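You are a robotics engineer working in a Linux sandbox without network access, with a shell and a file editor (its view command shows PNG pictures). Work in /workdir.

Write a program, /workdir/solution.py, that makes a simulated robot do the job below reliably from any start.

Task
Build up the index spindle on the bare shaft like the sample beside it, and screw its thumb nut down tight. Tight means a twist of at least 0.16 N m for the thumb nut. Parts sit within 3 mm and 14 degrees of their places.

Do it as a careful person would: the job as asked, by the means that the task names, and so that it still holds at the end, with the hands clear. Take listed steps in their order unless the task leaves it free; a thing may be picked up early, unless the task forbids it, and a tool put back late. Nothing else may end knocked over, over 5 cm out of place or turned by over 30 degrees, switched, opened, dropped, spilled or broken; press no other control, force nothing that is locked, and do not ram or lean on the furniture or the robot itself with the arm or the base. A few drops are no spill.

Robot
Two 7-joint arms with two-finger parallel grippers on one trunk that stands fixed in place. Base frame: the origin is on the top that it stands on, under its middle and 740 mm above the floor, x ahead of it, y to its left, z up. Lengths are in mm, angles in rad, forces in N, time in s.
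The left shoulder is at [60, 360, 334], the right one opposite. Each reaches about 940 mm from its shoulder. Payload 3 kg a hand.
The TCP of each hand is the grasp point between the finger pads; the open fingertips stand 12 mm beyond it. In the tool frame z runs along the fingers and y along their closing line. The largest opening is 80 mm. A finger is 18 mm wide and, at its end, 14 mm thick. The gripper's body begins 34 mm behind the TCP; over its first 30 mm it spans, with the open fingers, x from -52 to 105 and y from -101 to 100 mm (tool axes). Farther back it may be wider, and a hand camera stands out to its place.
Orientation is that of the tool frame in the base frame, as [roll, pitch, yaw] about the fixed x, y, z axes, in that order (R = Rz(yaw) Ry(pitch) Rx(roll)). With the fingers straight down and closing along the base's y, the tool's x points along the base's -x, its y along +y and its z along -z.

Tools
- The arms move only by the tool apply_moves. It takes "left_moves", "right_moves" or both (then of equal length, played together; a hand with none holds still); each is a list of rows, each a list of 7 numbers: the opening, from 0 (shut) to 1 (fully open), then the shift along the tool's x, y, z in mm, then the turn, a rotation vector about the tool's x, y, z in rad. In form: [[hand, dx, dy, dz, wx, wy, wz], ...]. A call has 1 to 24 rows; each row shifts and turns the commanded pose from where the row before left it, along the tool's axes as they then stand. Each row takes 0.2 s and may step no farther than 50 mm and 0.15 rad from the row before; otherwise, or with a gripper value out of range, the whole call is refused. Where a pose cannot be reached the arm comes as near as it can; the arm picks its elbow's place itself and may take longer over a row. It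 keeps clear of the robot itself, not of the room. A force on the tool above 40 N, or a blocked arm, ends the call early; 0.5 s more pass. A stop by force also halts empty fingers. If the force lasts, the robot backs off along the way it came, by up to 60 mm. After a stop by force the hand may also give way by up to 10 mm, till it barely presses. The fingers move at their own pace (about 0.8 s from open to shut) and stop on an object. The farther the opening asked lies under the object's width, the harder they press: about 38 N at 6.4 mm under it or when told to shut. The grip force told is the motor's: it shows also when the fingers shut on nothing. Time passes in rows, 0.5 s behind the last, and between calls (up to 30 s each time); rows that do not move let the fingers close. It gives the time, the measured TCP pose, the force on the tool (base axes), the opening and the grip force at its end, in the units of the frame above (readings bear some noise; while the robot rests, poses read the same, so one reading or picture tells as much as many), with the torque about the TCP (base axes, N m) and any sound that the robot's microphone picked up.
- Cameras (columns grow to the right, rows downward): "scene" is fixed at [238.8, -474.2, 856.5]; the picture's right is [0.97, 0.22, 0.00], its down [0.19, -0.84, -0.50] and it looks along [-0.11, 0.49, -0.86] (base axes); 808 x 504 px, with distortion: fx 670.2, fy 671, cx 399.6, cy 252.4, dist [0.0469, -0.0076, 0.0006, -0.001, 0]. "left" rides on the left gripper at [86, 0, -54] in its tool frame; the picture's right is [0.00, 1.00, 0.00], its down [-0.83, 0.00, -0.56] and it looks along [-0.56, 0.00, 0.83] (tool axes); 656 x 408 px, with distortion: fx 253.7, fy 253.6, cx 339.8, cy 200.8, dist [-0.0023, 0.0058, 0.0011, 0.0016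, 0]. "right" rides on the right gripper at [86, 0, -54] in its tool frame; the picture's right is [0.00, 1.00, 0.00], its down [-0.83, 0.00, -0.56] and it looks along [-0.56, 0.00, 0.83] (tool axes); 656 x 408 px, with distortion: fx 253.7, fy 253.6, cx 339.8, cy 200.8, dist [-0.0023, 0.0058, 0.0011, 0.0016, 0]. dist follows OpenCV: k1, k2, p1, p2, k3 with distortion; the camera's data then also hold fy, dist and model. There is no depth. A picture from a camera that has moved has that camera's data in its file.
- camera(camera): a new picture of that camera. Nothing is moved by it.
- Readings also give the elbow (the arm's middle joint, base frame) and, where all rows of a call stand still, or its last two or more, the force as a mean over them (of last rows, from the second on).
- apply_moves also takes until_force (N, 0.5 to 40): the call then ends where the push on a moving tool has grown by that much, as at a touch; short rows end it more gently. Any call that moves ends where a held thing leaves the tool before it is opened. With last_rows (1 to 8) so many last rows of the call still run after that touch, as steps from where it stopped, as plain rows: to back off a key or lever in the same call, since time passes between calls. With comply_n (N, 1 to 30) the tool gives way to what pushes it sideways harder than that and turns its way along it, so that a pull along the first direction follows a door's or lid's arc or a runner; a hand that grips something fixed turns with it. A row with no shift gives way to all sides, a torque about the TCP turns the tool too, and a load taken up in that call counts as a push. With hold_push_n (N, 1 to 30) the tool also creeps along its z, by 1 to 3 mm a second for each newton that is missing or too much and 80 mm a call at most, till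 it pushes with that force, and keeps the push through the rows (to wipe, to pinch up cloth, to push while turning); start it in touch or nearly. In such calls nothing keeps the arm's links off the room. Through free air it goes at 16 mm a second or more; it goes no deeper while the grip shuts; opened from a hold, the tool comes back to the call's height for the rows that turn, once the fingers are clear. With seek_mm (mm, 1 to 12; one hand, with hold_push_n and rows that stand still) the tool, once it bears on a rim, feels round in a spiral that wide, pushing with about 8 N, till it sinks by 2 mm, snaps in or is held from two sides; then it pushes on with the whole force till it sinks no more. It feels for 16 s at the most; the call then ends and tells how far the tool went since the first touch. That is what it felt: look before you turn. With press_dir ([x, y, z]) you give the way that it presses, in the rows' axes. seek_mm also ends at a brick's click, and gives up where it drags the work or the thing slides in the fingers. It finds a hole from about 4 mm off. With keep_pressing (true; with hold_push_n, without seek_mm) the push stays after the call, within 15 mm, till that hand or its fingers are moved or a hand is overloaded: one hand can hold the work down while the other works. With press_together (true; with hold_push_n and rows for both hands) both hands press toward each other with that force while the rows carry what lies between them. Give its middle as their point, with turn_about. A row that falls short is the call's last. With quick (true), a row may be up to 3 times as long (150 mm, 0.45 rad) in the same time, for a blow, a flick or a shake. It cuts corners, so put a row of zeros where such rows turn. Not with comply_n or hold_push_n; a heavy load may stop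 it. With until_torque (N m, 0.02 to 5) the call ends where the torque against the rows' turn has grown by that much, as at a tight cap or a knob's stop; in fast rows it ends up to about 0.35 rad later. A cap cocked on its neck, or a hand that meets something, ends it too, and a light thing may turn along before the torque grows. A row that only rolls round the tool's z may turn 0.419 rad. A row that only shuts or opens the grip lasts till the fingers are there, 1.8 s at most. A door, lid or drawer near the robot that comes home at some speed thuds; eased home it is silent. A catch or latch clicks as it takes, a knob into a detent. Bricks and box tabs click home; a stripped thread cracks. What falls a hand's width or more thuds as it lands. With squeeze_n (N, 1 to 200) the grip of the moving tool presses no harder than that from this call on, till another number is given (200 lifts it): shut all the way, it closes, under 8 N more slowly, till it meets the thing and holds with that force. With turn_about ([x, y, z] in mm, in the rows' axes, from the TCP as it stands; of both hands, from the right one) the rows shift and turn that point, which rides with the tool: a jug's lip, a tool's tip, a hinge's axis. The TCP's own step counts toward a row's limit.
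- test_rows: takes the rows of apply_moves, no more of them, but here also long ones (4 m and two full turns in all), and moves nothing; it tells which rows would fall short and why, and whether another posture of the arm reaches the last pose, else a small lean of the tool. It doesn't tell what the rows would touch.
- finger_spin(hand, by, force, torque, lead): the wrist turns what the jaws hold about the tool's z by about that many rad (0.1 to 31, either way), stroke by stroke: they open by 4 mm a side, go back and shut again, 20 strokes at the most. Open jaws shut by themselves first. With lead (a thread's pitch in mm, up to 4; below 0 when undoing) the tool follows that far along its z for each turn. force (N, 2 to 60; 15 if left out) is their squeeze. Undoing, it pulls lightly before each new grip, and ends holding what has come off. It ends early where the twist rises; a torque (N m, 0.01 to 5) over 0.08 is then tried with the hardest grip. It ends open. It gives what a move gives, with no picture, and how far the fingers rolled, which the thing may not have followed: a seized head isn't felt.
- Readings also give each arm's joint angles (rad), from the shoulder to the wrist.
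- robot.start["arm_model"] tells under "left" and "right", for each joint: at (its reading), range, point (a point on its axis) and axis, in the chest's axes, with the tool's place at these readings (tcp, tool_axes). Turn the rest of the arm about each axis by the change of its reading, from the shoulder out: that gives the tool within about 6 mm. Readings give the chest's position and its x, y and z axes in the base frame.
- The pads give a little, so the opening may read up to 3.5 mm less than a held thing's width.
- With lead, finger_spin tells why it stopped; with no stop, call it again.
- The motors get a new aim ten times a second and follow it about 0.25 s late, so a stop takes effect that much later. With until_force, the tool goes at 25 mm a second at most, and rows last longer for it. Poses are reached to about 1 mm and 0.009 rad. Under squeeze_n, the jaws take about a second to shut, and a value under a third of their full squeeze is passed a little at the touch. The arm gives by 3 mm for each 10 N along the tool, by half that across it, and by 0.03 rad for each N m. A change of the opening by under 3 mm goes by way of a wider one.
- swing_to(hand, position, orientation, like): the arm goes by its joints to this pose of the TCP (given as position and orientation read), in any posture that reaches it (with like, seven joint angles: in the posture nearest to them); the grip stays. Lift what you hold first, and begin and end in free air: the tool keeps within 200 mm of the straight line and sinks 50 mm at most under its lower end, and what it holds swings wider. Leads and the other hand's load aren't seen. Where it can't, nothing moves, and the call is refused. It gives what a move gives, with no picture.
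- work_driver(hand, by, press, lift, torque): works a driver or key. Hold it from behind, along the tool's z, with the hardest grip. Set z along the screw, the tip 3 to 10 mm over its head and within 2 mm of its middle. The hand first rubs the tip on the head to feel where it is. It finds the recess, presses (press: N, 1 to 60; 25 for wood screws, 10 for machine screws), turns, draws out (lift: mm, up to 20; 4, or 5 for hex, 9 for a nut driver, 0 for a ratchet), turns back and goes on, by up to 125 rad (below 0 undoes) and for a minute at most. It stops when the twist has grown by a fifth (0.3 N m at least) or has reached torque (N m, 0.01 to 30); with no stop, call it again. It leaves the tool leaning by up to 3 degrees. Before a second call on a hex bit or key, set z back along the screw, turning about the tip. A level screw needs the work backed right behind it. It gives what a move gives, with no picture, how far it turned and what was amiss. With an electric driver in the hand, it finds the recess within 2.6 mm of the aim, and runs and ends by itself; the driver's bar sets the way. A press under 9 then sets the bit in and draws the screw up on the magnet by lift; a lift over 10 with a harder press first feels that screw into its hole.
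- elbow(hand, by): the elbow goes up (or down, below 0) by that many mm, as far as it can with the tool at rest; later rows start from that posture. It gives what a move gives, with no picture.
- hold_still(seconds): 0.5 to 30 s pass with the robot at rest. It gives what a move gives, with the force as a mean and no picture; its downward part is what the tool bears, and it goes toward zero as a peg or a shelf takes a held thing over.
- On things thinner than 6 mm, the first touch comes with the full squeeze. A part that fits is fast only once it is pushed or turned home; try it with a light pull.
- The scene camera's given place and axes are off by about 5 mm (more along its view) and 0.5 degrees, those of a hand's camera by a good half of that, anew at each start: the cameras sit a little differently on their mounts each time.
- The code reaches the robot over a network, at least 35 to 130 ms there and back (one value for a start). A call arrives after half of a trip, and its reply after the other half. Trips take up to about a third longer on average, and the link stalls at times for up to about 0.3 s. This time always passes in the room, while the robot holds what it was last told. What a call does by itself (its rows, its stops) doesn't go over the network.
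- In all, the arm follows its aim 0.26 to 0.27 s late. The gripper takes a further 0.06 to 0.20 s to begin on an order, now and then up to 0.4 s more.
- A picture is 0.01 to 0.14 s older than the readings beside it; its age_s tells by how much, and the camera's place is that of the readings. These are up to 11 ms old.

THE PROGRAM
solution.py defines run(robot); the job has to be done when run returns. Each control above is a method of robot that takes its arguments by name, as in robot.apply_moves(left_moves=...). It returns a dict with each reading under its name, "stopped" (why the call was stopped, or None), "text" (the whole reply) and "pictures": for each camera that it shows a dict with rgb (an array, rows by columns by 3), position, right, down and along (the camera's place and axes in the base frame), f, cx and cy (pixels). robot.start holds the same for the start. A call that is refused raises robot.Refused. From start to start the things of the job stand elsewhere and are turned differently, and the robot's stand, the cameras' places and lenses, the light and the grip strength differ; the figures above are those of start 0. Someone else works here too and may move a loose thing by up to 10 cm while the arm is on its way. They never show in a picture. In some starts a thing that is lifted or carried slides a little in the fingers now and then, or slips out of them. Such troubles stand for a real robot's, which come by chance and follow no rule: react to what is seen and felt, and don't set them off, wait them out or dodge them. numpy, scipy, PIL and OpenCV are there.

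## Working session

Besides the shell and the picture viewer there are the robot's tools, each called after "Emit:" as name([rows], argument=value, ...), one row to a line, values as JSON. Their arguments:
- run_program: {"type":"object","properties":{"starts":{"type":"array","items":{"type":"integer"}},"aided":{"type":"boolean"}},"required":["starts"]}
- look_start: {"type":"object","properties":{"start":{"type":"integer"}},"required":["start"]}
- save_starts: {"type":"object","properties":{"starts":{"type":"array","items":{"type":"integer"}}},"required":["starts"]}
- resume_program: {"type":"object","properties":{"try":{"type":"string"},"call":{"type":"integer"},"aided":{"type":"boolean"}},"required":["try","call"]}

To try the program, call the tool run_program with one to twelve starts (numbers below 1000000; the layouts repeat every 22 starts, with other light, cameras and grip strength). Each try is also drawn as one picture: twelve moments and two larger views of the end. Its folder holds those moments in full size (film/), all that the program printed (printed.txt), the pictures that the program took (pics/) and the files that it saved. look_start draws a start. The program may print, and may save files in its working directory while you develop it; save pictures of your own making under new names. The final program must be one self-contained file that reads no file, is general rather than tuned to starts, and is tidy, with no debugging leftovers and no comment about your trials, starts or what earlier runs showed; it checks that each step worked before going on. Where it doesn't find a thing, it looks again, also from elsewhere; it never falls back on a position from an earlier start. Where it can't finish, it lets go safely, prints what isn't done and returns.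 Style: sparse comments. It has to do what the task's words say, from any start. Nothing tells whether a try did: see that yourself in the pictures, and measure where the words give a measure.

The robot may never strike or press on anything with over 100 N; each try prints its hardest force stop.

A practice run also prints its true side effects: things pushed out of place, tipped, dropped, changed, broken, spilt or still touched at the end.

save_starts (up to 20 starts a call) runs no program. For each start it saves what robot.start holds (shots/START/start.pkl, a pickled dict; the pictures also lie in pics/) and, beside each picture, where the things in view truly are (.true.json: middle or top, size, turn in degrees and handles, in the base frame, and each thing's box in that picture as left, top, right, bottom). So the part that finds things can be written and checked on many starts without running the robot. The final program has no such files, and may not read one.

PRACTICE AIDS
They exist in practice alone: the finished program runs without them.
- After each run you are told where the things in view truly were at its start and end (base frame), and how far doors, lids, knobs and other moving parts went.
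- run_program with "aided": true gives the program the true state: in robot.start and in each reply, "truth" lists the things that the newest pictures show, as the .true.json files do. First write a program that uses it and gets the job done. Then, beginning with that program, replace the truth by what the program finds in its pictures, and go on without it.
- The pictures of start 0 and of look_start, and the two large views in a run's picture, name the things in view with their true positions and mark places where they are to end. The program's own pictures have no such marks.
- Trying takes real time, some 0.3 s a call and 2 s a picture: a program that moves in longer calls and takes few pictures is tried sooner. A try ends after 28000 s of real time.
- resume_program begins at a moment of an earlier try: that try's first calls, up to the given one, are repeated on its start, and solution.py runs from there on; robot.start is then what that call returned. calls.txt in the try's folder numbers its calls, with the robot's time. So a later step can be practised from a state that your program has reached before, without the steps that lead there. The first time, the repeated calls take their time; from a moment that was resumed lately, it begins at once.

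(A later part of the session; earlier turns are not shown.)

View /workdir/pics/m0.png

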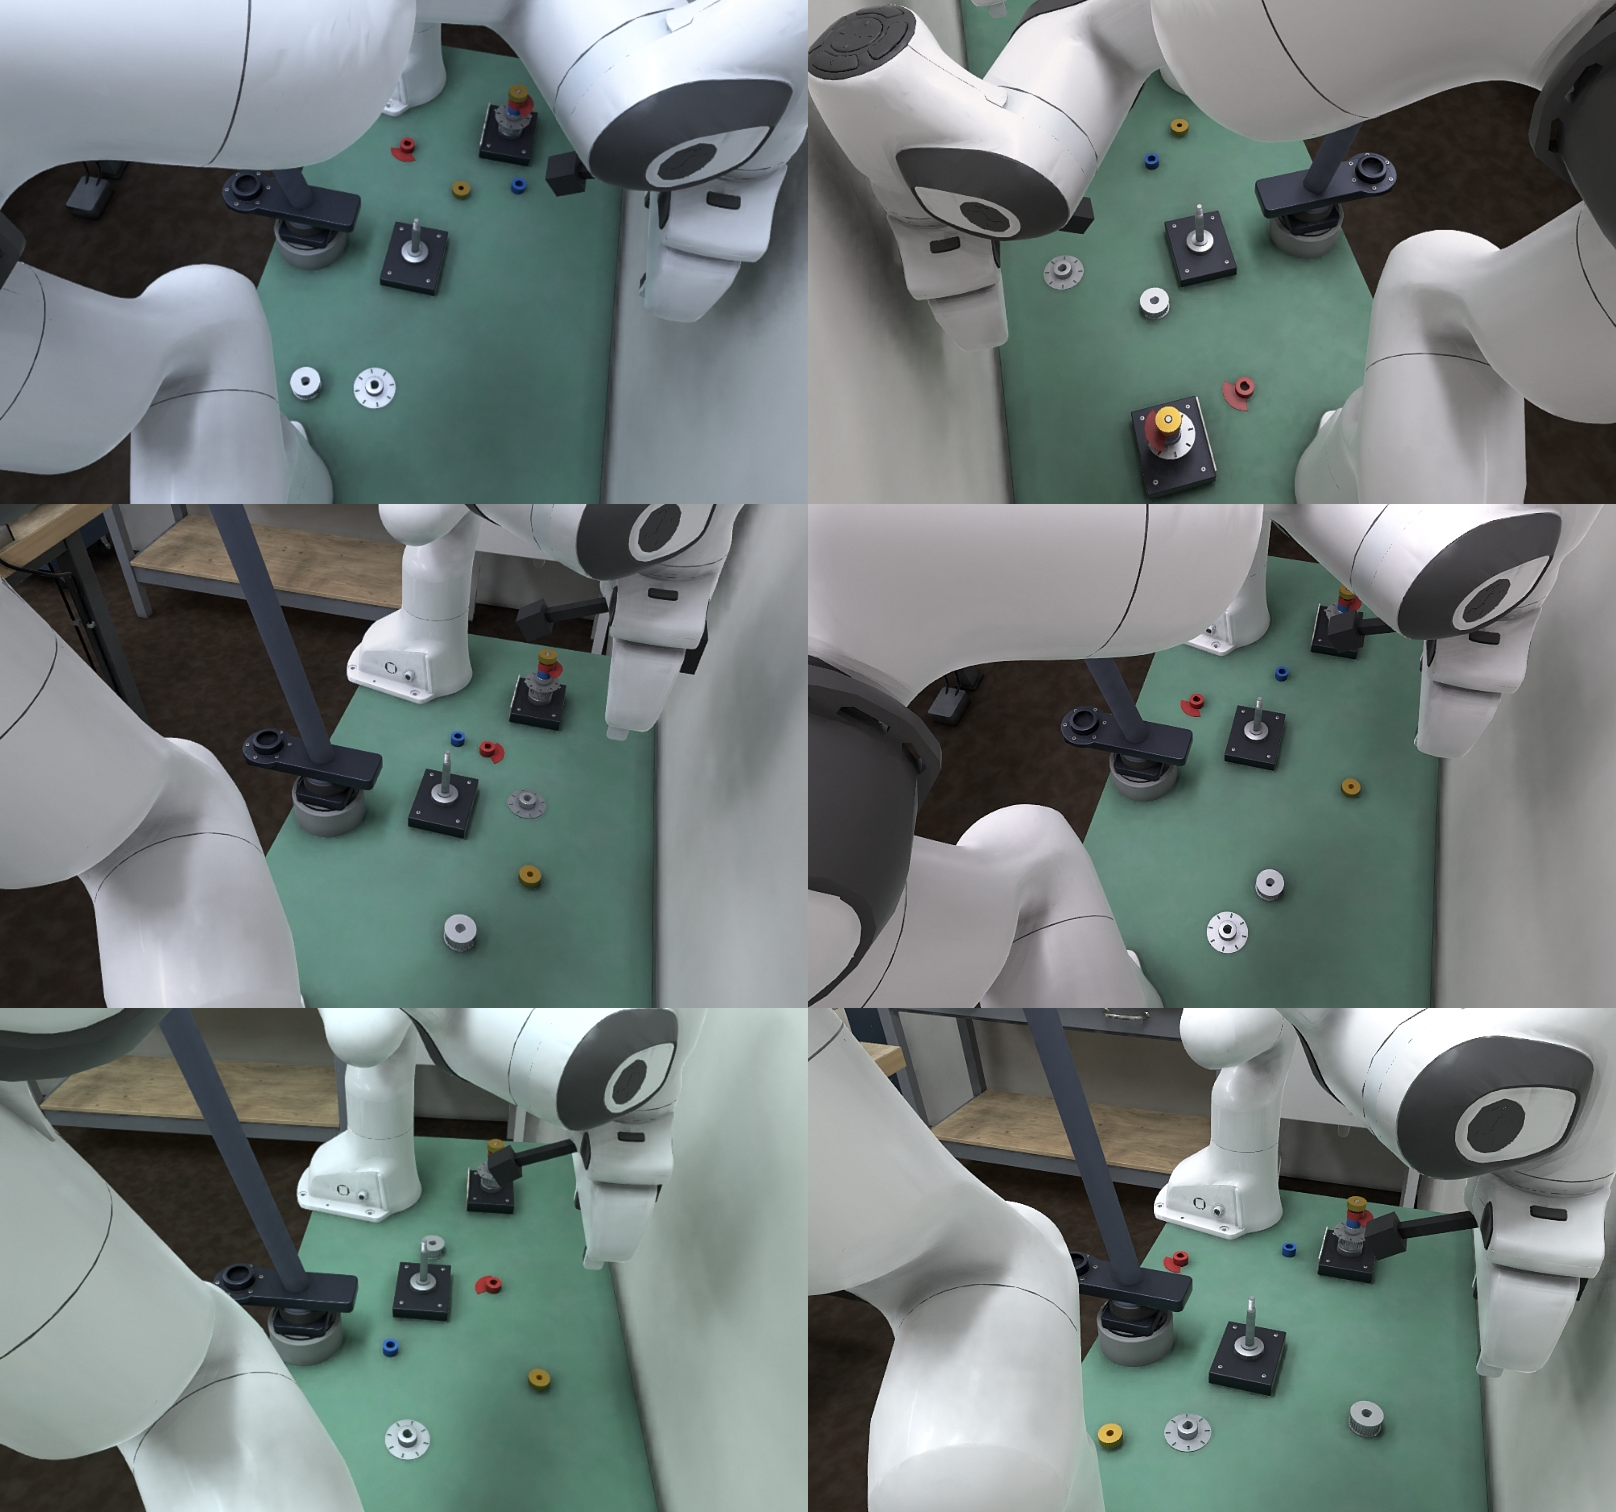

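View /workdir/pics/m1.png

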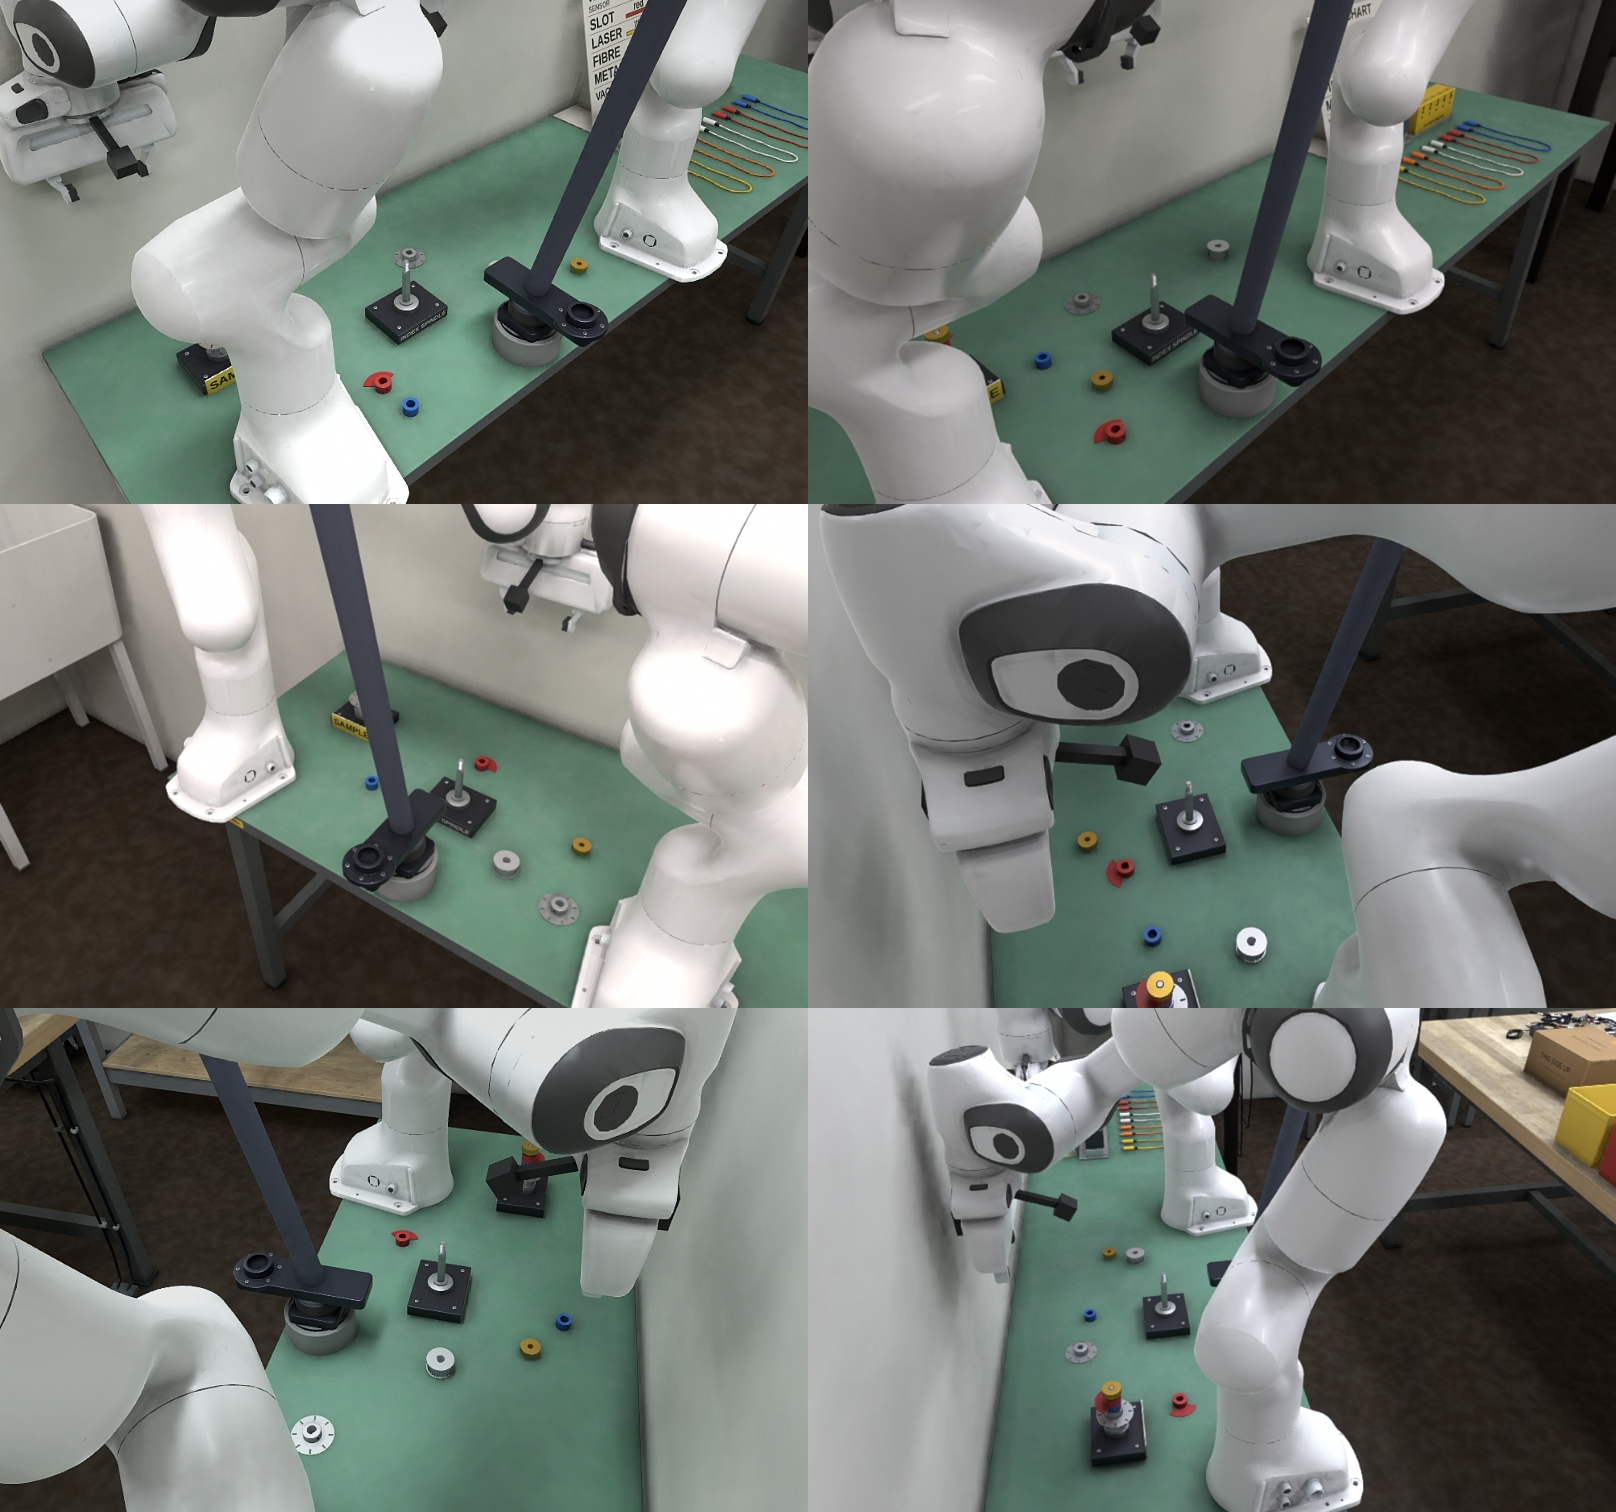

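View /workdir/pics/m2.png

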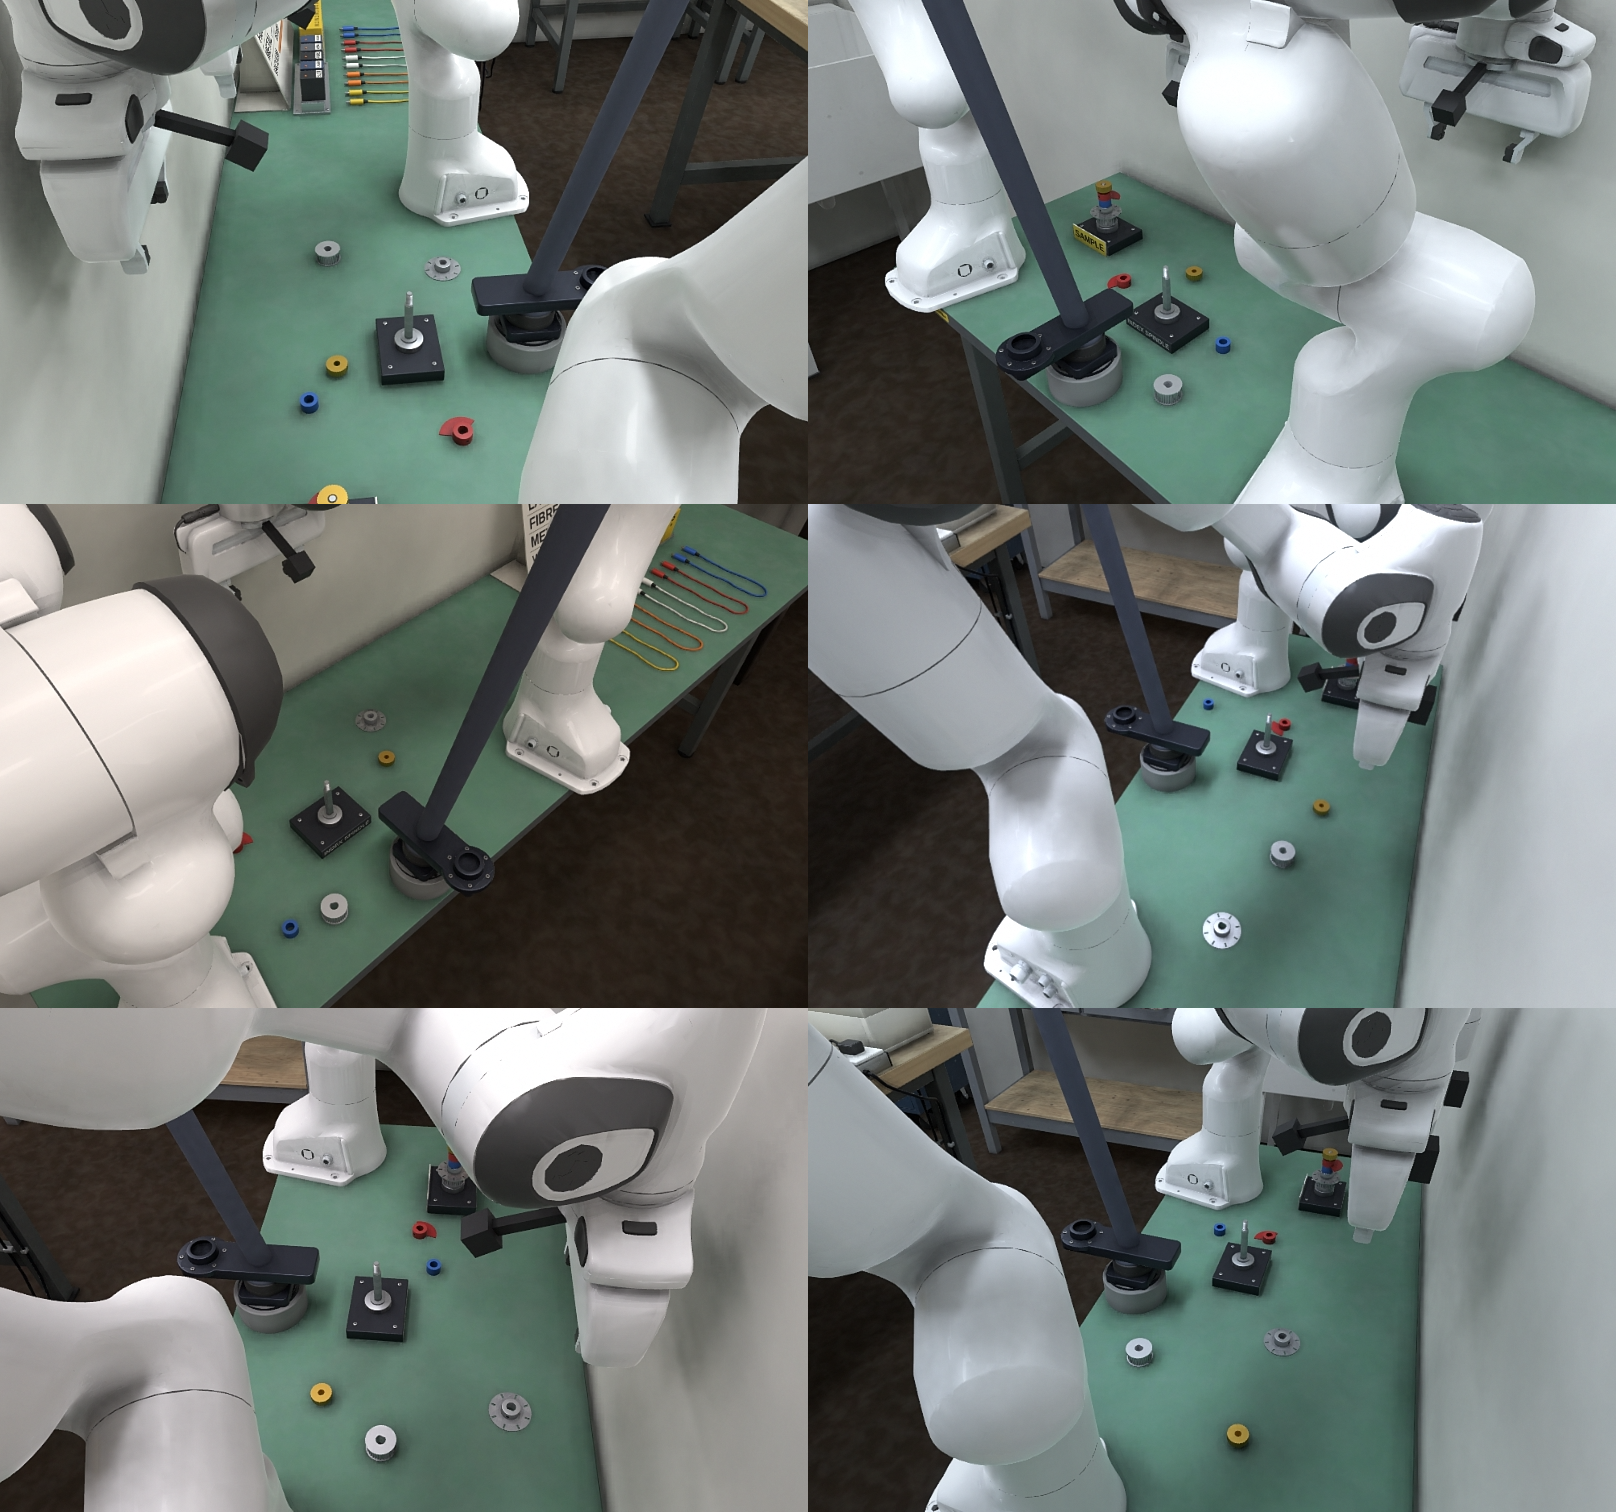

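```bash
cd /workdir; python -c "
import pickle,json,numpy as np
np.set_printoptions(suppress=True,precision=2,linewidth=200)
for i in range(18,40):
    t=json.load(open(f'shots/{i}/pics/000_scene.true.json'))
    print(i,' | '.join(f\"{x['name'].split()[-1]} {x['centre'][:2]} {x['yaw']} {'' if 'box' in x else 'HID'}\" for x in t['things']))
for i in list(range(0,26)):
    s=pickle.load(open(f'shots/{i}/start.pkl','rb'))
    p=s['pictures']
    print(i,s['left_position'],s['left_orientation'],s['right_position'],s['right_orientation'],s['chest position'],p['scene']['position'],p['left']['f'],p['right']['f'],p['left']['rgb'].shape)
"
```

```text
18 disc [282.0, -215.0] 95.0  | spacer [116.0, 142.0] 8.0  | flag [31.0, 191.0] 138.0  | nut [-2.0, -85.0] 82.0  | base [155.0, 0.0] -90.0 
19 pulley [22.0, 126.0] 70.0  | disc [112.0, -46.0] -48.0  | spacer [258.0, 17.0] -73.0  | flag [200.0, -49.0] 175.0  | nut [69.0, -213.0] 54.0  | base [155.0, 100.0] -90.0 
20 pulley [120.0, -210.0] -8.0  | disc [179.0, -86.0] -10.0  | spacer [68.0, 67.0] -48.0  | flag [235.0, -2.0] 128.0  | nut [158.0, 218.0] 11.0  | base [155.0, 100.0] -90.0 
21 pulley [292.0, 65.0] 138.0  | disc [191.0, -25.0] 131.0  | spacer [56.0, 228.0] 83.0  | flag [295.0, 198.0] 112.0  | nut [114.0, -182.0] -63.0  | base [155.0, 100.0] -90.0 
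22 pulley [57.0, -216.0] -58.0  | disc [145.0, -199.0] -67.0  | spacer [285.0, 166.0] 31.0  | flag [96.0, 197.0] 161.0  | nut [199.0, 137.0] 13.0  | base [155.0, 0.0] -90.0 
23 pulley [235.0, 69.0] 19.0  | disc [347.0, -16.0] 33.0  | spacer [187.0, -174.0] -140.0  | flag [159.0, 214.0] -68.0  | nut [130.0, -229.0] 86.0  | base [155.0, 0.0] -90.0 
24 pulley [221.0, -146.0] 48.0  | disc [269.0, 90.0] 66.0  | spacer [144.0, 191.0] 148.0  | flag [201.0, 182.0] -84.0  | nut [290.0, -41.0] 3.0  | base [155.0, 50.0] -90.0 
25 pulley [221.0, -138.0] 60.0  | disc [178.0, -212.0] 89.0  | spacer [174.0, 244.0] 160.0  | flag [41.0, 146.0] 147.0  | nut [314.0, 43.0] 121.0  | base [155.0, 100.0] -90.0 
26 pulley [162.0, 201.0] -155.0  | disc [157.0, -146.0] 127.0  | spacer [119.0, -11.0] 54.0  | flag [254.0, 131.0] 64.0  | nut [320.0, -44.0] 131.0  | base [155.0, 100.0] -90.0 
27 pulley [310.0, -59.0] 65.0  | disc [112.0, -129.0] -115.0  | spacer [162.0, 255.0] 71.0  | flag [-2.0, 180.0] 135.0  | nut [30.0, -165.0] -174.0  | base [155.0, 0.0] -90.0 
28 pulley [128.0, -78.0] 15.0  | disc [261.0, 2.0] -18.0  | spacer [15.0, 212.0] -134.0  | flag [78.0, 214.0] -102.0  | nut [54.0, -192.0] 73.0  | base [155.0, 100.0] -90.0 
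29 pulley [241.0, -227.0] 47.0  | disc [298.0, 21.0] -7.0  | spacer [227.0, 143.0] -38.0  | flag [62.0, 161.0] -84.0  | nut [136.0, 115.0] -175.0  | base [155.0, 0.0] -90.0 
30 pulley [94.0, -120.0] -66.0  | disc [73.0, -214.0] -99.0  | spacer [124.0, 149.0] -12.0  | flag [278.0, 17.0] -117.0  | nut [190.0, -197.0] -41.0  | base [155.0, 0.0] -90.0 
31 pulley [128.0, 197.0] -130.0  | disc [104.0, -209.0] -14.0  | spacer [245.0, 149.0] 57.0  | flag [266.0, 39.0] -89.0  | nut [302.0, -21.0] -113.0  | base [155.0, 0.0] -90.0 
32 pulley [179.0, -30.0] -64.0  | disc [41.0, -167.0] 56.0  | spacer [341.0, 83.0] 62.0  | flag [74.0, 210.0] -2.0  | nut [297.0, 23.0] -9.0  | base [155.0, 100.0] -90.0 
33 pulley [199.0, -199.0] -154.0  | disc [312.0, 61.0] -99.0  | spacer [295.0, -28.0] -82.0  | flag [151.0, 215.0] 14.0  | nut [253.0, -221.0] -179.0  | base [155.0, 0.0] -90.0 
34 pulley [257.0, -207.0] 112.0  | disc [85.0, -165.0] 96.0  | spacer [285.0, 70.0] -6.0  | flag [109.0, 126.0] -162.0  | nut [250.0, 17.0] -42.0  | base [155.0, 0.0] -90.0 
35 pulley [58.0, -102.0] -99.0  | disc [201.0, -258.0] 110.0  | spacer [177.0, -93.0] -52.0  | flag [180.0, 139.0] 11.0  | nut [275.0, 60.0] 14.0  | base [155.0, 0.0] -90.0 
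36 pulley [36.0, 140.0] 62.0  | disc [283.0, -147.0] 66.0  | spacer [55.0, 204.0] 51.0  | flag [228.0, 176.0] -144.0  | nut [193.0, -103.0] -13.0  | base [155.0, 50.0] -90.0 
37 pulley [248.0, -106.0] 121.0  | disc [202.0, -258.0] 169.0  | spacer [-2.0, 205.0] -86.0  | flag [159.0, 198.0] 129.0  | nut [283.0, 14.0] -164.0  | base [155.0, 100.0] -90.0 
38 pulley [180.0, -204.0] 160.0  | disc [342.0, -143.0] -21.0  | spacer [231.0, 89.0] -28.0  | flag [211.0, 170.0] -46.0  | nut [96.0, -143.0] -30.0  | base [155.0, 0.0] -90.0 
39 pulley [57.0, -124.0] 163.0  | disc [251.0, -34.0] 67.0  | spacer [87.0, 197.0] -98.0  | flag [175.0, 208.0] 35.0  | nut [228.0, -213.0] -40.0  | base [155.0, 100.0] -90.0 
0 [371.8, 174.2, 251.3] [-3.141, 0.0, 3.141] [391.4, -124.7, 350.7] [3.141, 0.0, -3.141] [0.2, 0.1, 334.0] [ 238.8 -474.2  856.5] 253.7 253.7 (408, 656, 3)
1 [392.0, 122.1, 249.2] [3.141, 0.0, -3.141] [339.8, -230.5, 314.5] [3.141, 0.0, 3.141] [0.2, 0.0, 334.2] [276.3 488.6 803.2] 253.7 253.7 (408, 656, 3)
2 [386.7, 293.1, 248.9] [3.142, 0.0, 3.141] [334.7, -28.2, 309.2] [3.142, 0.0, 3.141] [0.2, -0.0, 334.0] [ 262.8 -556.1  703.4] 253.7 253.7 (408, 656, 3)
3 [344.8, 222.9, 260.2] [-3.142, 0.0, 3.142] [332.8, -45.0, 347.6] [3.142, 0.0, -3.141] [0.1, 0.1, 334.1] [ 209.4 -458.   826.9] 253.7 253.7 (408, 656, 3)
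4 [374.6, 308.3, 300.3] [-3.141, 0.0, -3.141] [332.7, -46.5, 275.7] [3.141, 0.0, 3.141] [-0.0, -0.1, 333.8] [ 200.4 -575.5  692.1] 253.7 253.7 (408, 656, 3)
5 [352.7, 210.1, 273.9] [3.141, 0.0, 3.141] [382.0, -150.4, 262.6] [-3.141, 0.0, 3.141] [-0.1, -0.1, 334.0] [ 272.7 -617.2  632.3] 253.7 253.7 (408, 656, 3)
6 [389.2, 402.2, 263.0] [-3.142, 0.0, 3.141] [335.1, -22.4, 333.1] [3.142, 0.0, -3.141] [0.1, 0.0, 334.0] [-420.4  588.3  722.2] 253.7 253.7 (408, 656, 3)
7 [338.3, 232.4, 299.3] [-3.142, 0.0, -3.142] [326.7, -77.8, 341.6] [3.141, 0.0, 3.141] [-0.1, -0.2, 334.0] [-409.7  494.3  613.3] 253.7 253.7 (408, 656, 3)
8 [335.3, -17.8, 281.1] [-3.142, 0.0, -3.142] [368.5, -440.2, 337.3] [3.142, 0.0, -3.142] [0.0, -0.1, 334.0] [-524.6 -346.8  785.4] 253.7 253.7 (408, 656, 3)
9 [340.8, 228.8, 352.0] [-3.142, 0.0, 3.141] [327.7, -74.0, 252.2] [-3.141, 0.0, -3.141] [0.1, -0.0, 334.2] [280.3 552.9 761.1] 253.7 253.7 (408, 656, 3)
10 [358.6, 200.0, 298.9] [3.142, 0.0, -3.141] [325.8, -81.7, 313.4] [-3.142, 0.0, 3.141] [0.1, 0.2, 333.8] [ 245.1 -554.4  742.4] 253.7 253.7 (408, 656, 3)
11 [383.7, 145.9, 287.0] [3.141, 0.0, -3.141] [347.4, -218.4, 329.6] [-3.141, 0.0, 3.141] [0.0, -0.0, 334.1] [206.4 944.4 833.1] 253.7 253.7 (408, 656, 3)
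12 [391.6, 123.0, 335.7] [3.141, 0.0, -3.142] [353.9, -208.4, 315.5] [3.141, 0.0, -3.141] [-0.1, -0.2, 333.9] [225.8 588.7 674.2] 253.7 253.7 (408, 656, 3)
13 [331.3, 56.6, 263.7] [-3.141, 0.0, -3.141] [377.6, -304.5, 329.2] [-3.141, 0.0, -3.141] [0.1, 0.1, 334.0] [-372.9 -579.8  659. ] 253.7 253.7 (408, 656, 3)
14 [387.7, 356.9, 316.5] [3.141, 0.0, -3.142] [335.9, -4.5, 337.1] [3.142, 0.0, 3.142] [0.1, 0.1, 334.0] [-348.9  390.4  875.1] 253.7 253.7 (408, 656, 3)
15 [351.5, 212.6, 250.0] [3.141, 0.0, 3.141] [331.3, -55.9, 252.7] [3.141, 0.0, -3.141] [-0.1, -0.1, 334.1] [ 313.7 -619.4  722.2] 253.7 253.7 (408, 656, 3)
16 [326.4, 79.2, 278.3] [3.142, 0.0, -3.142] [360.0, -197.2, 320.3] [-3.141, 0.0, 3.142] [0.2, 0.1, 333.9] [ 234.3 -545.9  747.1] 253.7 253.7 (408, 656, 3)
17 [371.3, 175.3, 267.9] [-3.141, 0.0, 3.142] [326.9, -77.1, 296.3] [-3.141, 0.0, 3.142] [-0.0, 0.1, 334.2] [ 305.8 -602.3  640.5] 253.7 253.7 (408, 656, 3)
18 [333.1, 41.4, 249.4] [3.142, 0.0, 3.142] [383.6, -407.6, 267.3] [3.141, 0.0, 3.141] [0.0, 0.1, 334.0] [-784.1 -524.6  957.7] 253.7 253.7 (408, 656, 3)
19 [394.6, 113.5, 249.1] [-3.142, 0.0, 3.142] [359.6, -198.3, 309.3] [-3.142, 0.0, 3.142] [-0.1, 0.0, 334.2] [-324.3 -468.5  753. ] 253.7 253.7 (408, 656, 3)
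20 [375.7, 165.5, 332.9] [3.142, 0.0, 3.142] [326.8, -77.8, 335.4] [-3.142, 0.0, 3.141] [0.1, -0.0, 333.9] [245.5 557.5 744. ] 253.7 253.7 (408, 656, 3)
21 [385.5, 294.5, 294.9] [3.141, 0.0, -3.142] [335.7, 9.7, 345.8] [-3.141, 0.0, -3.142] [-0.1, -0.0, 333.8] [ 316.6 -419.6  849.1] 253.7 253.7 (408, 656, 3)
22 [374.0, 169.6, 297.7] [-3.142, 0.0, -3.141] [387.8, -134.7, 345.7] [3.141, 0.0, -3.141] [-0.0, -0.0, 333.9] [-334.9  556.1  605.9] 253.7 253.7 (408, 656, 3)
23 [386.5, 138.3, 282.4] [-3.141, 0.0, 3.141] [346.9, -219.6, 276.8] [-3.141, 0.0, -3.141] [-0.1, 0.0, 334.1] [315.  602.7 677.1] 253.7 253.7 (408, 656, 3)
24 [381.5, 299.7, 268.6] [-3.141, 0.0, 3.142] [334.5, -30.0, 328.0] [3.141, 0.0, -3.141] [0.1, 0.2, 334.0] [ 213.6 -460.   807.8] 253.7 253.7 (408, 656, 3)
25 [384.6, 296.0, 249.9] [-3.142, 0.0, 3.141] [391.1, -124.8, 314.9] [-3.142, 0.0, -3.141] [0.0, 0.0, 334.0] [ 287.7 -599.3  727.1] 253.7 253.7 (408, 656, 3)
```

Emit:
look_start(start=13)

```text
time_s: 0.0
left_position: [331.3, 56.6, 263.7]
left_orientation: [-3.141, 0.0, -3.141]
left_ft_force: [-0.1, 0.0, 0.0]
left_torque: [-0.02, 0.0, 0.01]
left_grip_width: 79.8
left_finger_force: 0.1
left_joint angles: [0.656, -0.339, 0.187, 2.618, 0.082, 0.859, 0.778]
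left_elbow: [30.1, 362.7, 659.5]
right_position: [377.6, -304.5, 329.2]
right_orientation: [-3.141, 0.0, -3.141]
right_ft_force: [-0.4, 1.2, 0.2]
right_torque: [0.0, -0.03, -0.01]
right_grip_width: 80.0
right_finger_force: 0.0
right_joint angles: [0.087, -0.728, 0.079, 2.737, 0.058, 1.133, 0.122]
right_elbow: [-89.9, -366.5, 625.8]
chest position: [0.1, 0.1, 334.0]
chest axes: [[1.0, 0.0, 0.0], [0.0, 1.0, 0.0], [0.0, 0.0, 1.0]]
pictures: runs/003_start13/pics/000_scene.png, runs/003_start13/pics/000_right.png, runs/003_start13/pics/000_left.png
```

View /workdir/runs/003_start13/pics/000_scene.png

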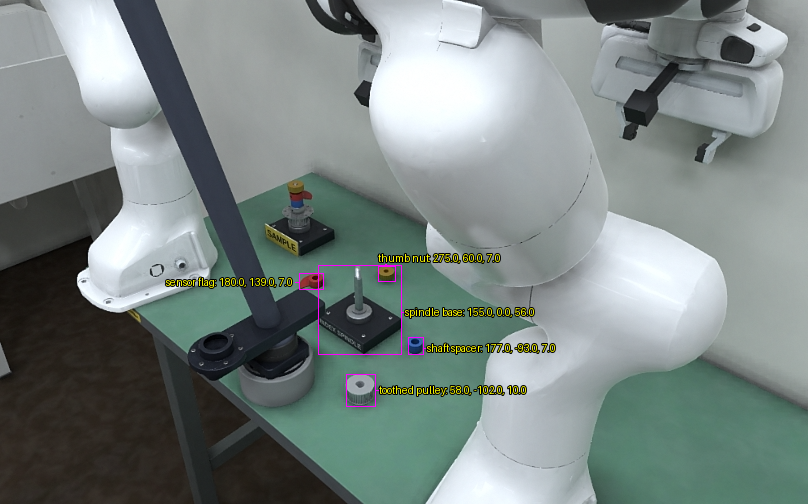

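```bash
mkdir -p /workdir/dev && cd /workdir/dev && cat > xlib.py <<'EOF'
import numpy as np, cv2, pickle, time
from scipy.spatial.transform import Rotation as Rot
np.set_printoptions(suppress=True, precision=2, linewidth=200)
def rz(a): return Rot.from_euler('z', a).as_matrix()
DOWN = np.diag([-1., 1., -1.])
def tool(yaw, pitch=0., roll=0.):
    return rz(np.radians(yaw)) @ DOWN @ Rot.from_euler('y', np.radians(pitch)).as_matrix() @ Rot.from_euler('x', np.radians(roll)).as_matrix()
class X:
    def __init__(s, robot):
        s.r = robot; s.st = dict(robot.start); s.g = {'left': 1., 'right': 1.}; s.n = 0; s.log = []
    def upd(s, o):
        s.st.update(o); return o
    def pose(s, h):
        return np.array(s.st[h + '_position'], float), Rot.from_euler('xyz', s.st[h + '_orientation']).as_matrix()
    def rows(s, h, p, R, step=45., turn=.14, g=None, frm=None):
        p0, R0 = frm or s.pose(h)
        p = np.array(p, float)
        w = Rot.from_matrix(R0.T @ R).as_rotvec()
        n = max(1, int(np.ceil(max(np.linalg.norm(p - p0) / step, np.linalg.norm(w) / turn))))
        out = []
        for i in range(n):
            Ri = R0 @ Rot.from_rotvec(w * i / n).as_matrix()
            out.append([float(s.g[h] if g is None else g)] + [float(v) for v in Ri.T @ (p - p0) / n] + [float(v) for v in w / n])
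        return out
    def go(s, h, p, R=None, step=45., g=None, turn=.14, **kw):
        if g is not None: s.g[h] = g
        if R is None: R = s.pose(h)[1]
        rows = s.rows(h, p, R, step, turn)
        for i in range(0, len(rows), 24):
            o = s.upd(s.r.apply_moves(**{h + '_moves': rows[i:i + 24]}, **kw))
            if o['stopped']: break
        q, Q = s.pose(h)
        print('go', h, np.array(p), '->', q, 'rot err', np.degrees(Rot.from_matrix(Q @ R.T).as_rotvec()), 'F', o[h + '_ft_force'], 'w', o[h + '_grip_width'], 'stop', o['stopped'], 't', o['time_s'])
        return o
    def pic(s, c, tag=''):
        o = s.upd(s.r.camera(camera=c))
        p = o['pictures'][c]
        rec = dict(pic=p, tag=tag, cam=c, st={k: v for k, v in s.st.items() if k not in ('pictures',)})
        pickle.dump(rec, open(f'p{s.n:03d}_{tag}.pkl', 'wb')); s.n += 1
        return p
EOF
cat > e1.py <<'EOF'
def run(robot):
    x = X(robot)
    print(dir(robot))
    o = x.go('left', [300, 174, 220])
    print(o['text']); print(o.keys(), list(o['pictures'].keys()))
    o = x.upd(robot.camera(camera='left')); print(o['text']); print(o.keys())
    o = robot.test_rows(left_moves=x.rows('left', [60, 200, 10], tool(0), step=400)); print(o)
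    o = robot.test_rows(left_moves=x.rows('left', [155, 0, 50], tool(0), step=400)); print(o)
    o = robot.test_rows(right_moves=x.rows('right', [96, 197, 10], tool(0), step=400)); print(o)
    x.go('right', [330, -300, 300])
    x.pic('scene', 'scene')
    x.go('left', [300, 150, 220], tool(0)); x.pic('left', 'ov')
    x.go('left', [260, 0, 200], tool(0)); x.pic('left', 'ov2')
    x.go('left', [230, 0, 130], tool(0)); x.pic('left', 'shaft1')
    x.go('left', [215, 0, 100], tool(0)); x.pic('left', 'shaft2')
    x.go('left', [215, 0, 140], tool(0))
    x.go('left', [155, 0, 140], tool(-90)); x.pic('left', 'shaft3')
    x.go('left', [155, 0, 115], tool(-90)); x.pic('left', 'shaft4')
    x.go('left', [155, 0, 200], tool(-90))
    x.go('left', [300, 200, 200], tool(60)); x.pic('left', 'samp')
    x.pic('scene', 'scene')
EOF
cat xlib.py e1.py > ../solution.py
```

```text
(no output)
```

Emit:
run_program(starts=[0], aided=true)

```text
start 0: the program ran to its end; ended at 17 s after 24 calls; force stops 0; side effects: none; picture: runs/004_start0/film.png
truly, at the start (base frame, mm): toothed pulley middle [57.0, -216.0, 10.0], turned -58.0 degrees; slotted disc middle [145.0, -199.0, 7.0], turned -67.0 degrees; shaft spacer middle [285.0, 166.0, 7.0], turned 31.0 degrees; sensor flag middle [96.0, 197.0, 7.0], turned 161.0 degrees; thumb nut middle [199.0, 137.0, 7.0], turned 13.0 degrees; spindle base middle [155.0, 0.0, 56.0], turned -90.0 degrees
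truly, at the end (base frame, mm): toothed pulley middle [57.0, -216.0, 10.0], turned -58.0 degrees; slotted disc middle [145.0, -199.0, 7.0], turned -67.0 degrees; shaft spacer middle [285.0, 166.0, 7.0], turned 31.0 degrees; sensor flag middle [96.0, 197.0, 7.0], turned 161.0 degrees; thumb nut middle [199.0, 137.0, 7.0], turned 13.0 degrees; spindle base middle [155.0, 0.0, 56.0], turned -90.0 degrees
ndle base', 'centre': [155.0, 0.0, 56.0], 'size': [100.0, 80.0, 112.0], 'yaw': -90.0, 'tilt': 0, 'foot_top_z': [0.0, 112.0]}], 'pictures': {}}
{'stopped': None, 'text': 'right hand would fall short: row 2 (row 2: the arm would meet the other arm; short by 235.0 mm and 0.0 rad; no clear posture reaches the last pose from here)', 'right hand would fall short': 'row 2 (row 2: the arm would meet the other arm; short by 235.0 mm and 0.0 rad; no clear posture reaches the last pose from here)', 'truth': [{'name': 'toothed pulley', 'centre': [57.0, -216.0, 10.0], 'size': [37.0, 37.0, 20.0], 'yaw': -58.0, 'tilt': 0, 'foot_top_z': [0.0, 20.0]}, {'name': 'slotted disc', 'centre': [145.0, -199.0, 7.0], 'size': [55.0, 55.0, 14.0], 'yaw': -67.0, 'tilt': 0, 'foot_top_z': [0.0, 14.0]}, {'name': 'shaft spacer', 'centre': [285.0, 166.0, 7.0], 'size': [22.0, 22.0, 14.0], 'yaw': 31.0, 'tilt': 0, 'foot_top_z': [0.0, 14.0]}, {'name': 'sensor flag', 'centre': [96.0, 197.0, 7.0], 'size': [48.0, 40.0, 14.0], 'yaw': 161.0, 'tilt': 0, 'foot_top_z': [0.0, 14.0]}, {'name': 'thumb nut', 'centre': [199.0, 137.0, 7.0], 'size': [28.0, 28.0, 14.0], 'yaw': 13.0, 'tilt': 0, 'foot_top_z': [0.0, 14.0]}, {'name': 'spindle base', 'centre': [155.0, 0.0, 56.0], 'size': [100.0, 80.0, 112.0], 'yaw': -90.0, 'tilt': 0, 'foot_top_z': [0.0, 112.0]}], 'pictures': {}}
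go right [ 330 -300  300] -> [ 329.2 -301.2  301.3] rot err [ 0.29 -0.11  0.  ] F [-0.1, 0.9, -0.6] w 80.1 stop None t 2.9
go left [300 150 220] -> [299.6 149.3 219.8] rot err [0.09 0.   0.03] F [-0.3, -0.2, 0.7] w 80.1 stop None t 3.7
go left [260   0 200] -> [259.9   0.2 200.6] rot err [ 0.32 -0.   -0.02] F [0.0, 0.6, 0.5] w 80.1 stop None t 5.2
go left [230   0 130] -> [230.3   0.9 130.5] rot err [-0.38 -0.11  0.09] F [0.1, -0.2, 0.1] w 80.1 stop None t 6.2
go left [215   0 100] -> [216.2  -0.5  98.8] rot err [ 0.09 -0.11  0.09] F [0.0, 0.4, -0.1] w 80.1 stop None t 7.1
go left [215   0 140] -> [214.4  -0.2 139.3] rot err [-0.09  0.11 -0.38] F [0.1, 0.2, 0.8] w 80.1 stop None t 8.1
go left [155   0 140] -> [155.3   0.1 141.5] rot err [-0.11  0.09  0.01] F [-0.2, -0.4, -0.5] w 80.1 stop None t 11.0
go left [155   0 115] -> [154.5   0.  115. ] rot err [-0.    0.09  0.18] F [0.5, 0.6, 0.9] w 80.1 stop None t 11.9
go left [155   0 200] -> [155.4   0.8 199.8] rot err [-0.29  0.09  0.24] F [0.7, 0.1, 0.3] w 80.1 stop None t 12.9
go left [300 200 200] -> [301.  198.  201.4] rot err [ 0.35  0.03 -0.09] F [-0.2, -0.2, 0.2] w 80.1 stop None t 17.3
```

```bash
cd /workdir/runs/004_start0; ls . pics film | head -80; cut -c1-600 printed.txt | head -60; cat calls.txt | cut -c1-200 | head
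```

```text
.:
calls.txt
film
film.png
p000_scene.pkl
p001_ov.pkl
p002_ov2.pkl
p003_shaft1.pkl
p004_shaft2.pkl
p005_shaft3.pkl
p006_shaft4.pkl
p007_samp.pkl
p008_scene.pkl
pics
printed.txt
solution.py

film:
00_0s.png
01_0s.png
02_3s.png
03_3s.png
04_8s.png
05_8s.png
06_17s.png
07_17s.png
08_17s.png
09_17s.png
10_17s.png
11_17s.png

pics:
000_left.json
000_left.png
000_right.json
000_right.png
000_scene.json
000_scene.png
002_left.json
002_left.png
007_scene.json
007_scene.png
009_left.json
009_left.png
011_left.json
011_left.png
013_left.json
013_left.png
015_left.json
015_left.png
019_left.json
019_left.png
021_left.json
021_left.png
025_left.json
025_left.png
026_scene.json
026_scene.png
['Refused', '__class__', '__delattr__', '__dict__', '__dir__', '__doc__', '__eq__', '__firstlineno__', '__format__', '__ge__', '__getattr__', '__getattribute__', '__getstate__', '__gt__', '__hash__', '__init__', '__init_subclass__', '__le__', '__lt__', '__module__', '__ne__', '__new__', '__reduce__', '__reduce_ex__', '__repr__', '__setattr__', '__sizeof__', '__static_attributes__', '__str__', '__subclasshook__', '__weakref__', '_answer', '_n', 'start']
go left [300 174 220] -> [299.3 174.1 219.8] rot err [ 0.07 -0.23  0.  ] F [0.3, 0.3, 0.2] w 80.1 stop None t 1.1
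time_s: 1.1
left_position: [299.3, 174.1, 219.8]
left_orientation: [3.141, 0.004, 3.141]
left_ft_force: [0.3, 0.3, 0.2]
left_torque: [0.0, -0.03, -0.01]
left_grip_width: 80.1
left_finger_force: 0.0
left_joint angles: [0.438, -0.634, 0.271, 2.969, 0.22, 0.799, 0.504]
left_elbow: [-61.2, 391.2, 638.8]
right_position: [391.3, -124.6, 350.6]
right_orientation: [3.141, 0.0, -3.141]
right_ft_force: [0.3, 0.8, 0.7]
right_torque: [-0.03, 0.01, -0.04]
right_grip_width: 80.1
right_finger_force: 0.0
right_joint angles: [0.429, -0.454, 0.173, 2.478, 0.084, 1.114, 0.548]
right_elbow: [-4.1, -372.4, 657.1]
left joints allow a turn about the tool's z of: [5.061, -2.269]
chest position: [0.2, 0.1, 334.0]
chest axes: [[1.0, 0.0, 0.0], [0.0, 1.0, 0.0], [0.0, 0.0, 1.0]]
dict_keys(['stopped', 'text', 'time_s', 'left_position', 'left_orientation', 'left_ft_force', 'left_torque', 'left_grip_width', 'left_finger_force', 'left_joint angles', 'left_elbow', 'right_position', 'right_orientation', 'right_ft_force', 'right_torque', 'right_grip_width', 'right_finger_force', 'right_joint angles', 'right_elbow', "left joints allow a turn about the tool's z of", 'chest position', 'chest axes', 'truth', 'pictures']) []
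taken
dict_keys(['stopped', 'text', 'taken', 'truth', 'pictures'])
{'stopped': None, 'text': 'left hand would fall short: row 1 (row 1: joint 2, 4 at its end (1 is at the shoulder); short by 239.0 mm and 0.0 rad; no clear posture reaches the last pose from here)', 'left hand would fall short': 'row 1 (row 1: joint 2, 4 at its end (1 is at the shoulder); short by 239.0 mm and 0.0 rad; no clear posture reaches the last pose from here)', 'truth': [{'name': 'toothed pulley', 'centre': [57.0, -216.0, 10.0], 'size': [37.0, 37.0, 20.0], 'yaw': -58.0, 'tilt': 0, 'foot_top_z': [0.0, 20.0]}, {'name': 'slotted disc', 'centre': [145.0, -199.0, 7.0], 'size': [55.0, 55.0, 
{'stopped': None, 'text': 'every row is in reach', 'every row is in reach': '', 'truth': [{'name': 'toothed pulley', 'centre': [57.0, -216.0, 10.0], 'size': [37.0, 37.0, 20.0], 'yaw': -58.0, 'tilt': 0, 'foot_top_z': [0.0, 20.0]}, {'name': 'slotted disc', 'centre': [145.0, -199.0, 7.0], 'size': [55.0, 55.0, 14.0], 'yaw': -67.0, 'tilt': 0, 'foot_top_z': [0.0, 14.0]}, {'name': 'shaft spacer', 'centre': [285.0, 166.0, 7.0], 'size': [22.0, 22.0, 14.0], 'yaw': 31.0, 'tilt': 0, 'foot_top_z': [0.0, 14.0]}, {'name': 'sensor flag', 'centre': [96.0, 197.0, 7.0], 'size': [48.0, 40.0, 14.0], 'yaw': 161.0, 
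{'stopped': None, 'text': 'right hand would fall short: row 2 (row 2: the arm would meet the other arm; short by 235.0 mm and 0.0 rad; no clear posture reaches the last pose from here)', 'right hand would fall short': 'row 2 (row 2: the arm would meet the other arm; short by 235.0 mm and 0.0 rad; no clear posture reaches the last pose from here)', 'truth': [{'name': 'toothed pulley', 'centre': [57.0, -216.0, 10.0], 'size': [37.0, 37.0, 20.0], 'yaw': -58.0, 'tilt': 0, 'foot_top_z': [0.0, 20.0]}, {'name': 'slotted disc', 'centre': [145.0, -199.0, 7.0], 'size': [55.0, 55.0, 14.0], 'yaw': -67.0, '
go right [ 330 -300  300] -> [ 329.2 -301.2  301.3] rot err [ 0.29 -0.11  0.  ] F [-0.1, 0.9, -0.6] w 80.1 stop None t 2.9
go left [300 150 220] -> [299.6 149.3 219.8] rot err [0.09 0.   0.03] F [-0.3, -0.2, 0.7] w 80.1 stop None t 3.7
go left [260   0 200] -> [259.9   0.2 200.6] rot err [ 0.32 -0.   -0.02] F [0.0, 0.6, 0.5] w 80.1 stop None t 5.2
go left [230   0 130] -> [230.3   0.9 130.5] rot err [-0.38 -0.11  0.09] F [0.1, -0.2, 0.1] w 80.1 stop None t 6.2
go left [215   0 100] -> [216.2  -0.5  98.8] rot err [ 0.09 -0.11  0.09] F [0.0, 0.4, -0.1] w 80.1 stop None t 7.1
go left [215   0 140] -> [214.4  -0.2 139.3] rot err [-0.09  0.11 -0.38] F [0.1, 0.2, 0.8] w 80.1 stop None t 8.1
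go left [155   0 140] -> [155.3   0.1 141.5] rot err [-0.11  0.09  0.01] F [-0.2, -0.4, -0.5] w 80.1 stop None t 11.0
go left [155   0 115] -> [154.5   0.  115. ] rot err [-0.    0.09  0.18] F [0.5, 0.6, 0.9] w 80.1 stop None t 11.9
go left [155   0 200] -> [155.4   0.8 199.8] rot err [-0.29  0.09  0.24] F [0.7, 0.1, 0.3] w 80.1 stop None t 12.9
go left [300 200 200] -> [301.  198.  201.4] rot err [ 0.35  0.03 -0.09] F [-0.2, -0.2, 0.2] w 80.1 stop None t 17.3
1 1.1 s apply_moves
2 1.1 s camera
3 1.2 s test_rows
4 1.2 s test_rows
5 1.3 s test_rows
6 2.9 s apply_moves
7 2.9 s camera
8 3.7 s apply_moves
9 3.8 s camera
10 5.2 s apply_moves
```

```bash
cd /workdir; cat > dev/mont.py <<'EOF'
import sys,cv2,numpy as np
out,cols,scale=sys.argv[1],int(sys.argv[2]),float(sys.argv[3])
ims=[cv2.imread(f) for f in sys.argv[4:]]
h=max(i.shape[0] for i in ims);w=max(i.shape[1] for i in ims)
ims=[cv2.copyMakeBorder(i,0,h-i.shape[0],0,w-i.shape[1],0) for i in ims]
while len(ims)%cols: ims.append(ims[0]*0)
m=np.vstack([np.hstack(ims[i:i+cols]) for i in range(0,len(ims),cols)])
cv2.imwrite(out,cv2.resize(m,None,fx=scale,fy=scale,interpolation=cv2.INTER_AREA if scale<1 else cv2.INTER_CUBIC))
EOF
cd runs/004_start0/pics; python /workdir/dev/mont.py /workdir/pics/a.png 2 1 009_left.png 011_left.png 013_left.png 015_left.png 021_left.png 025_left.png
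```

```text
(no output)
```

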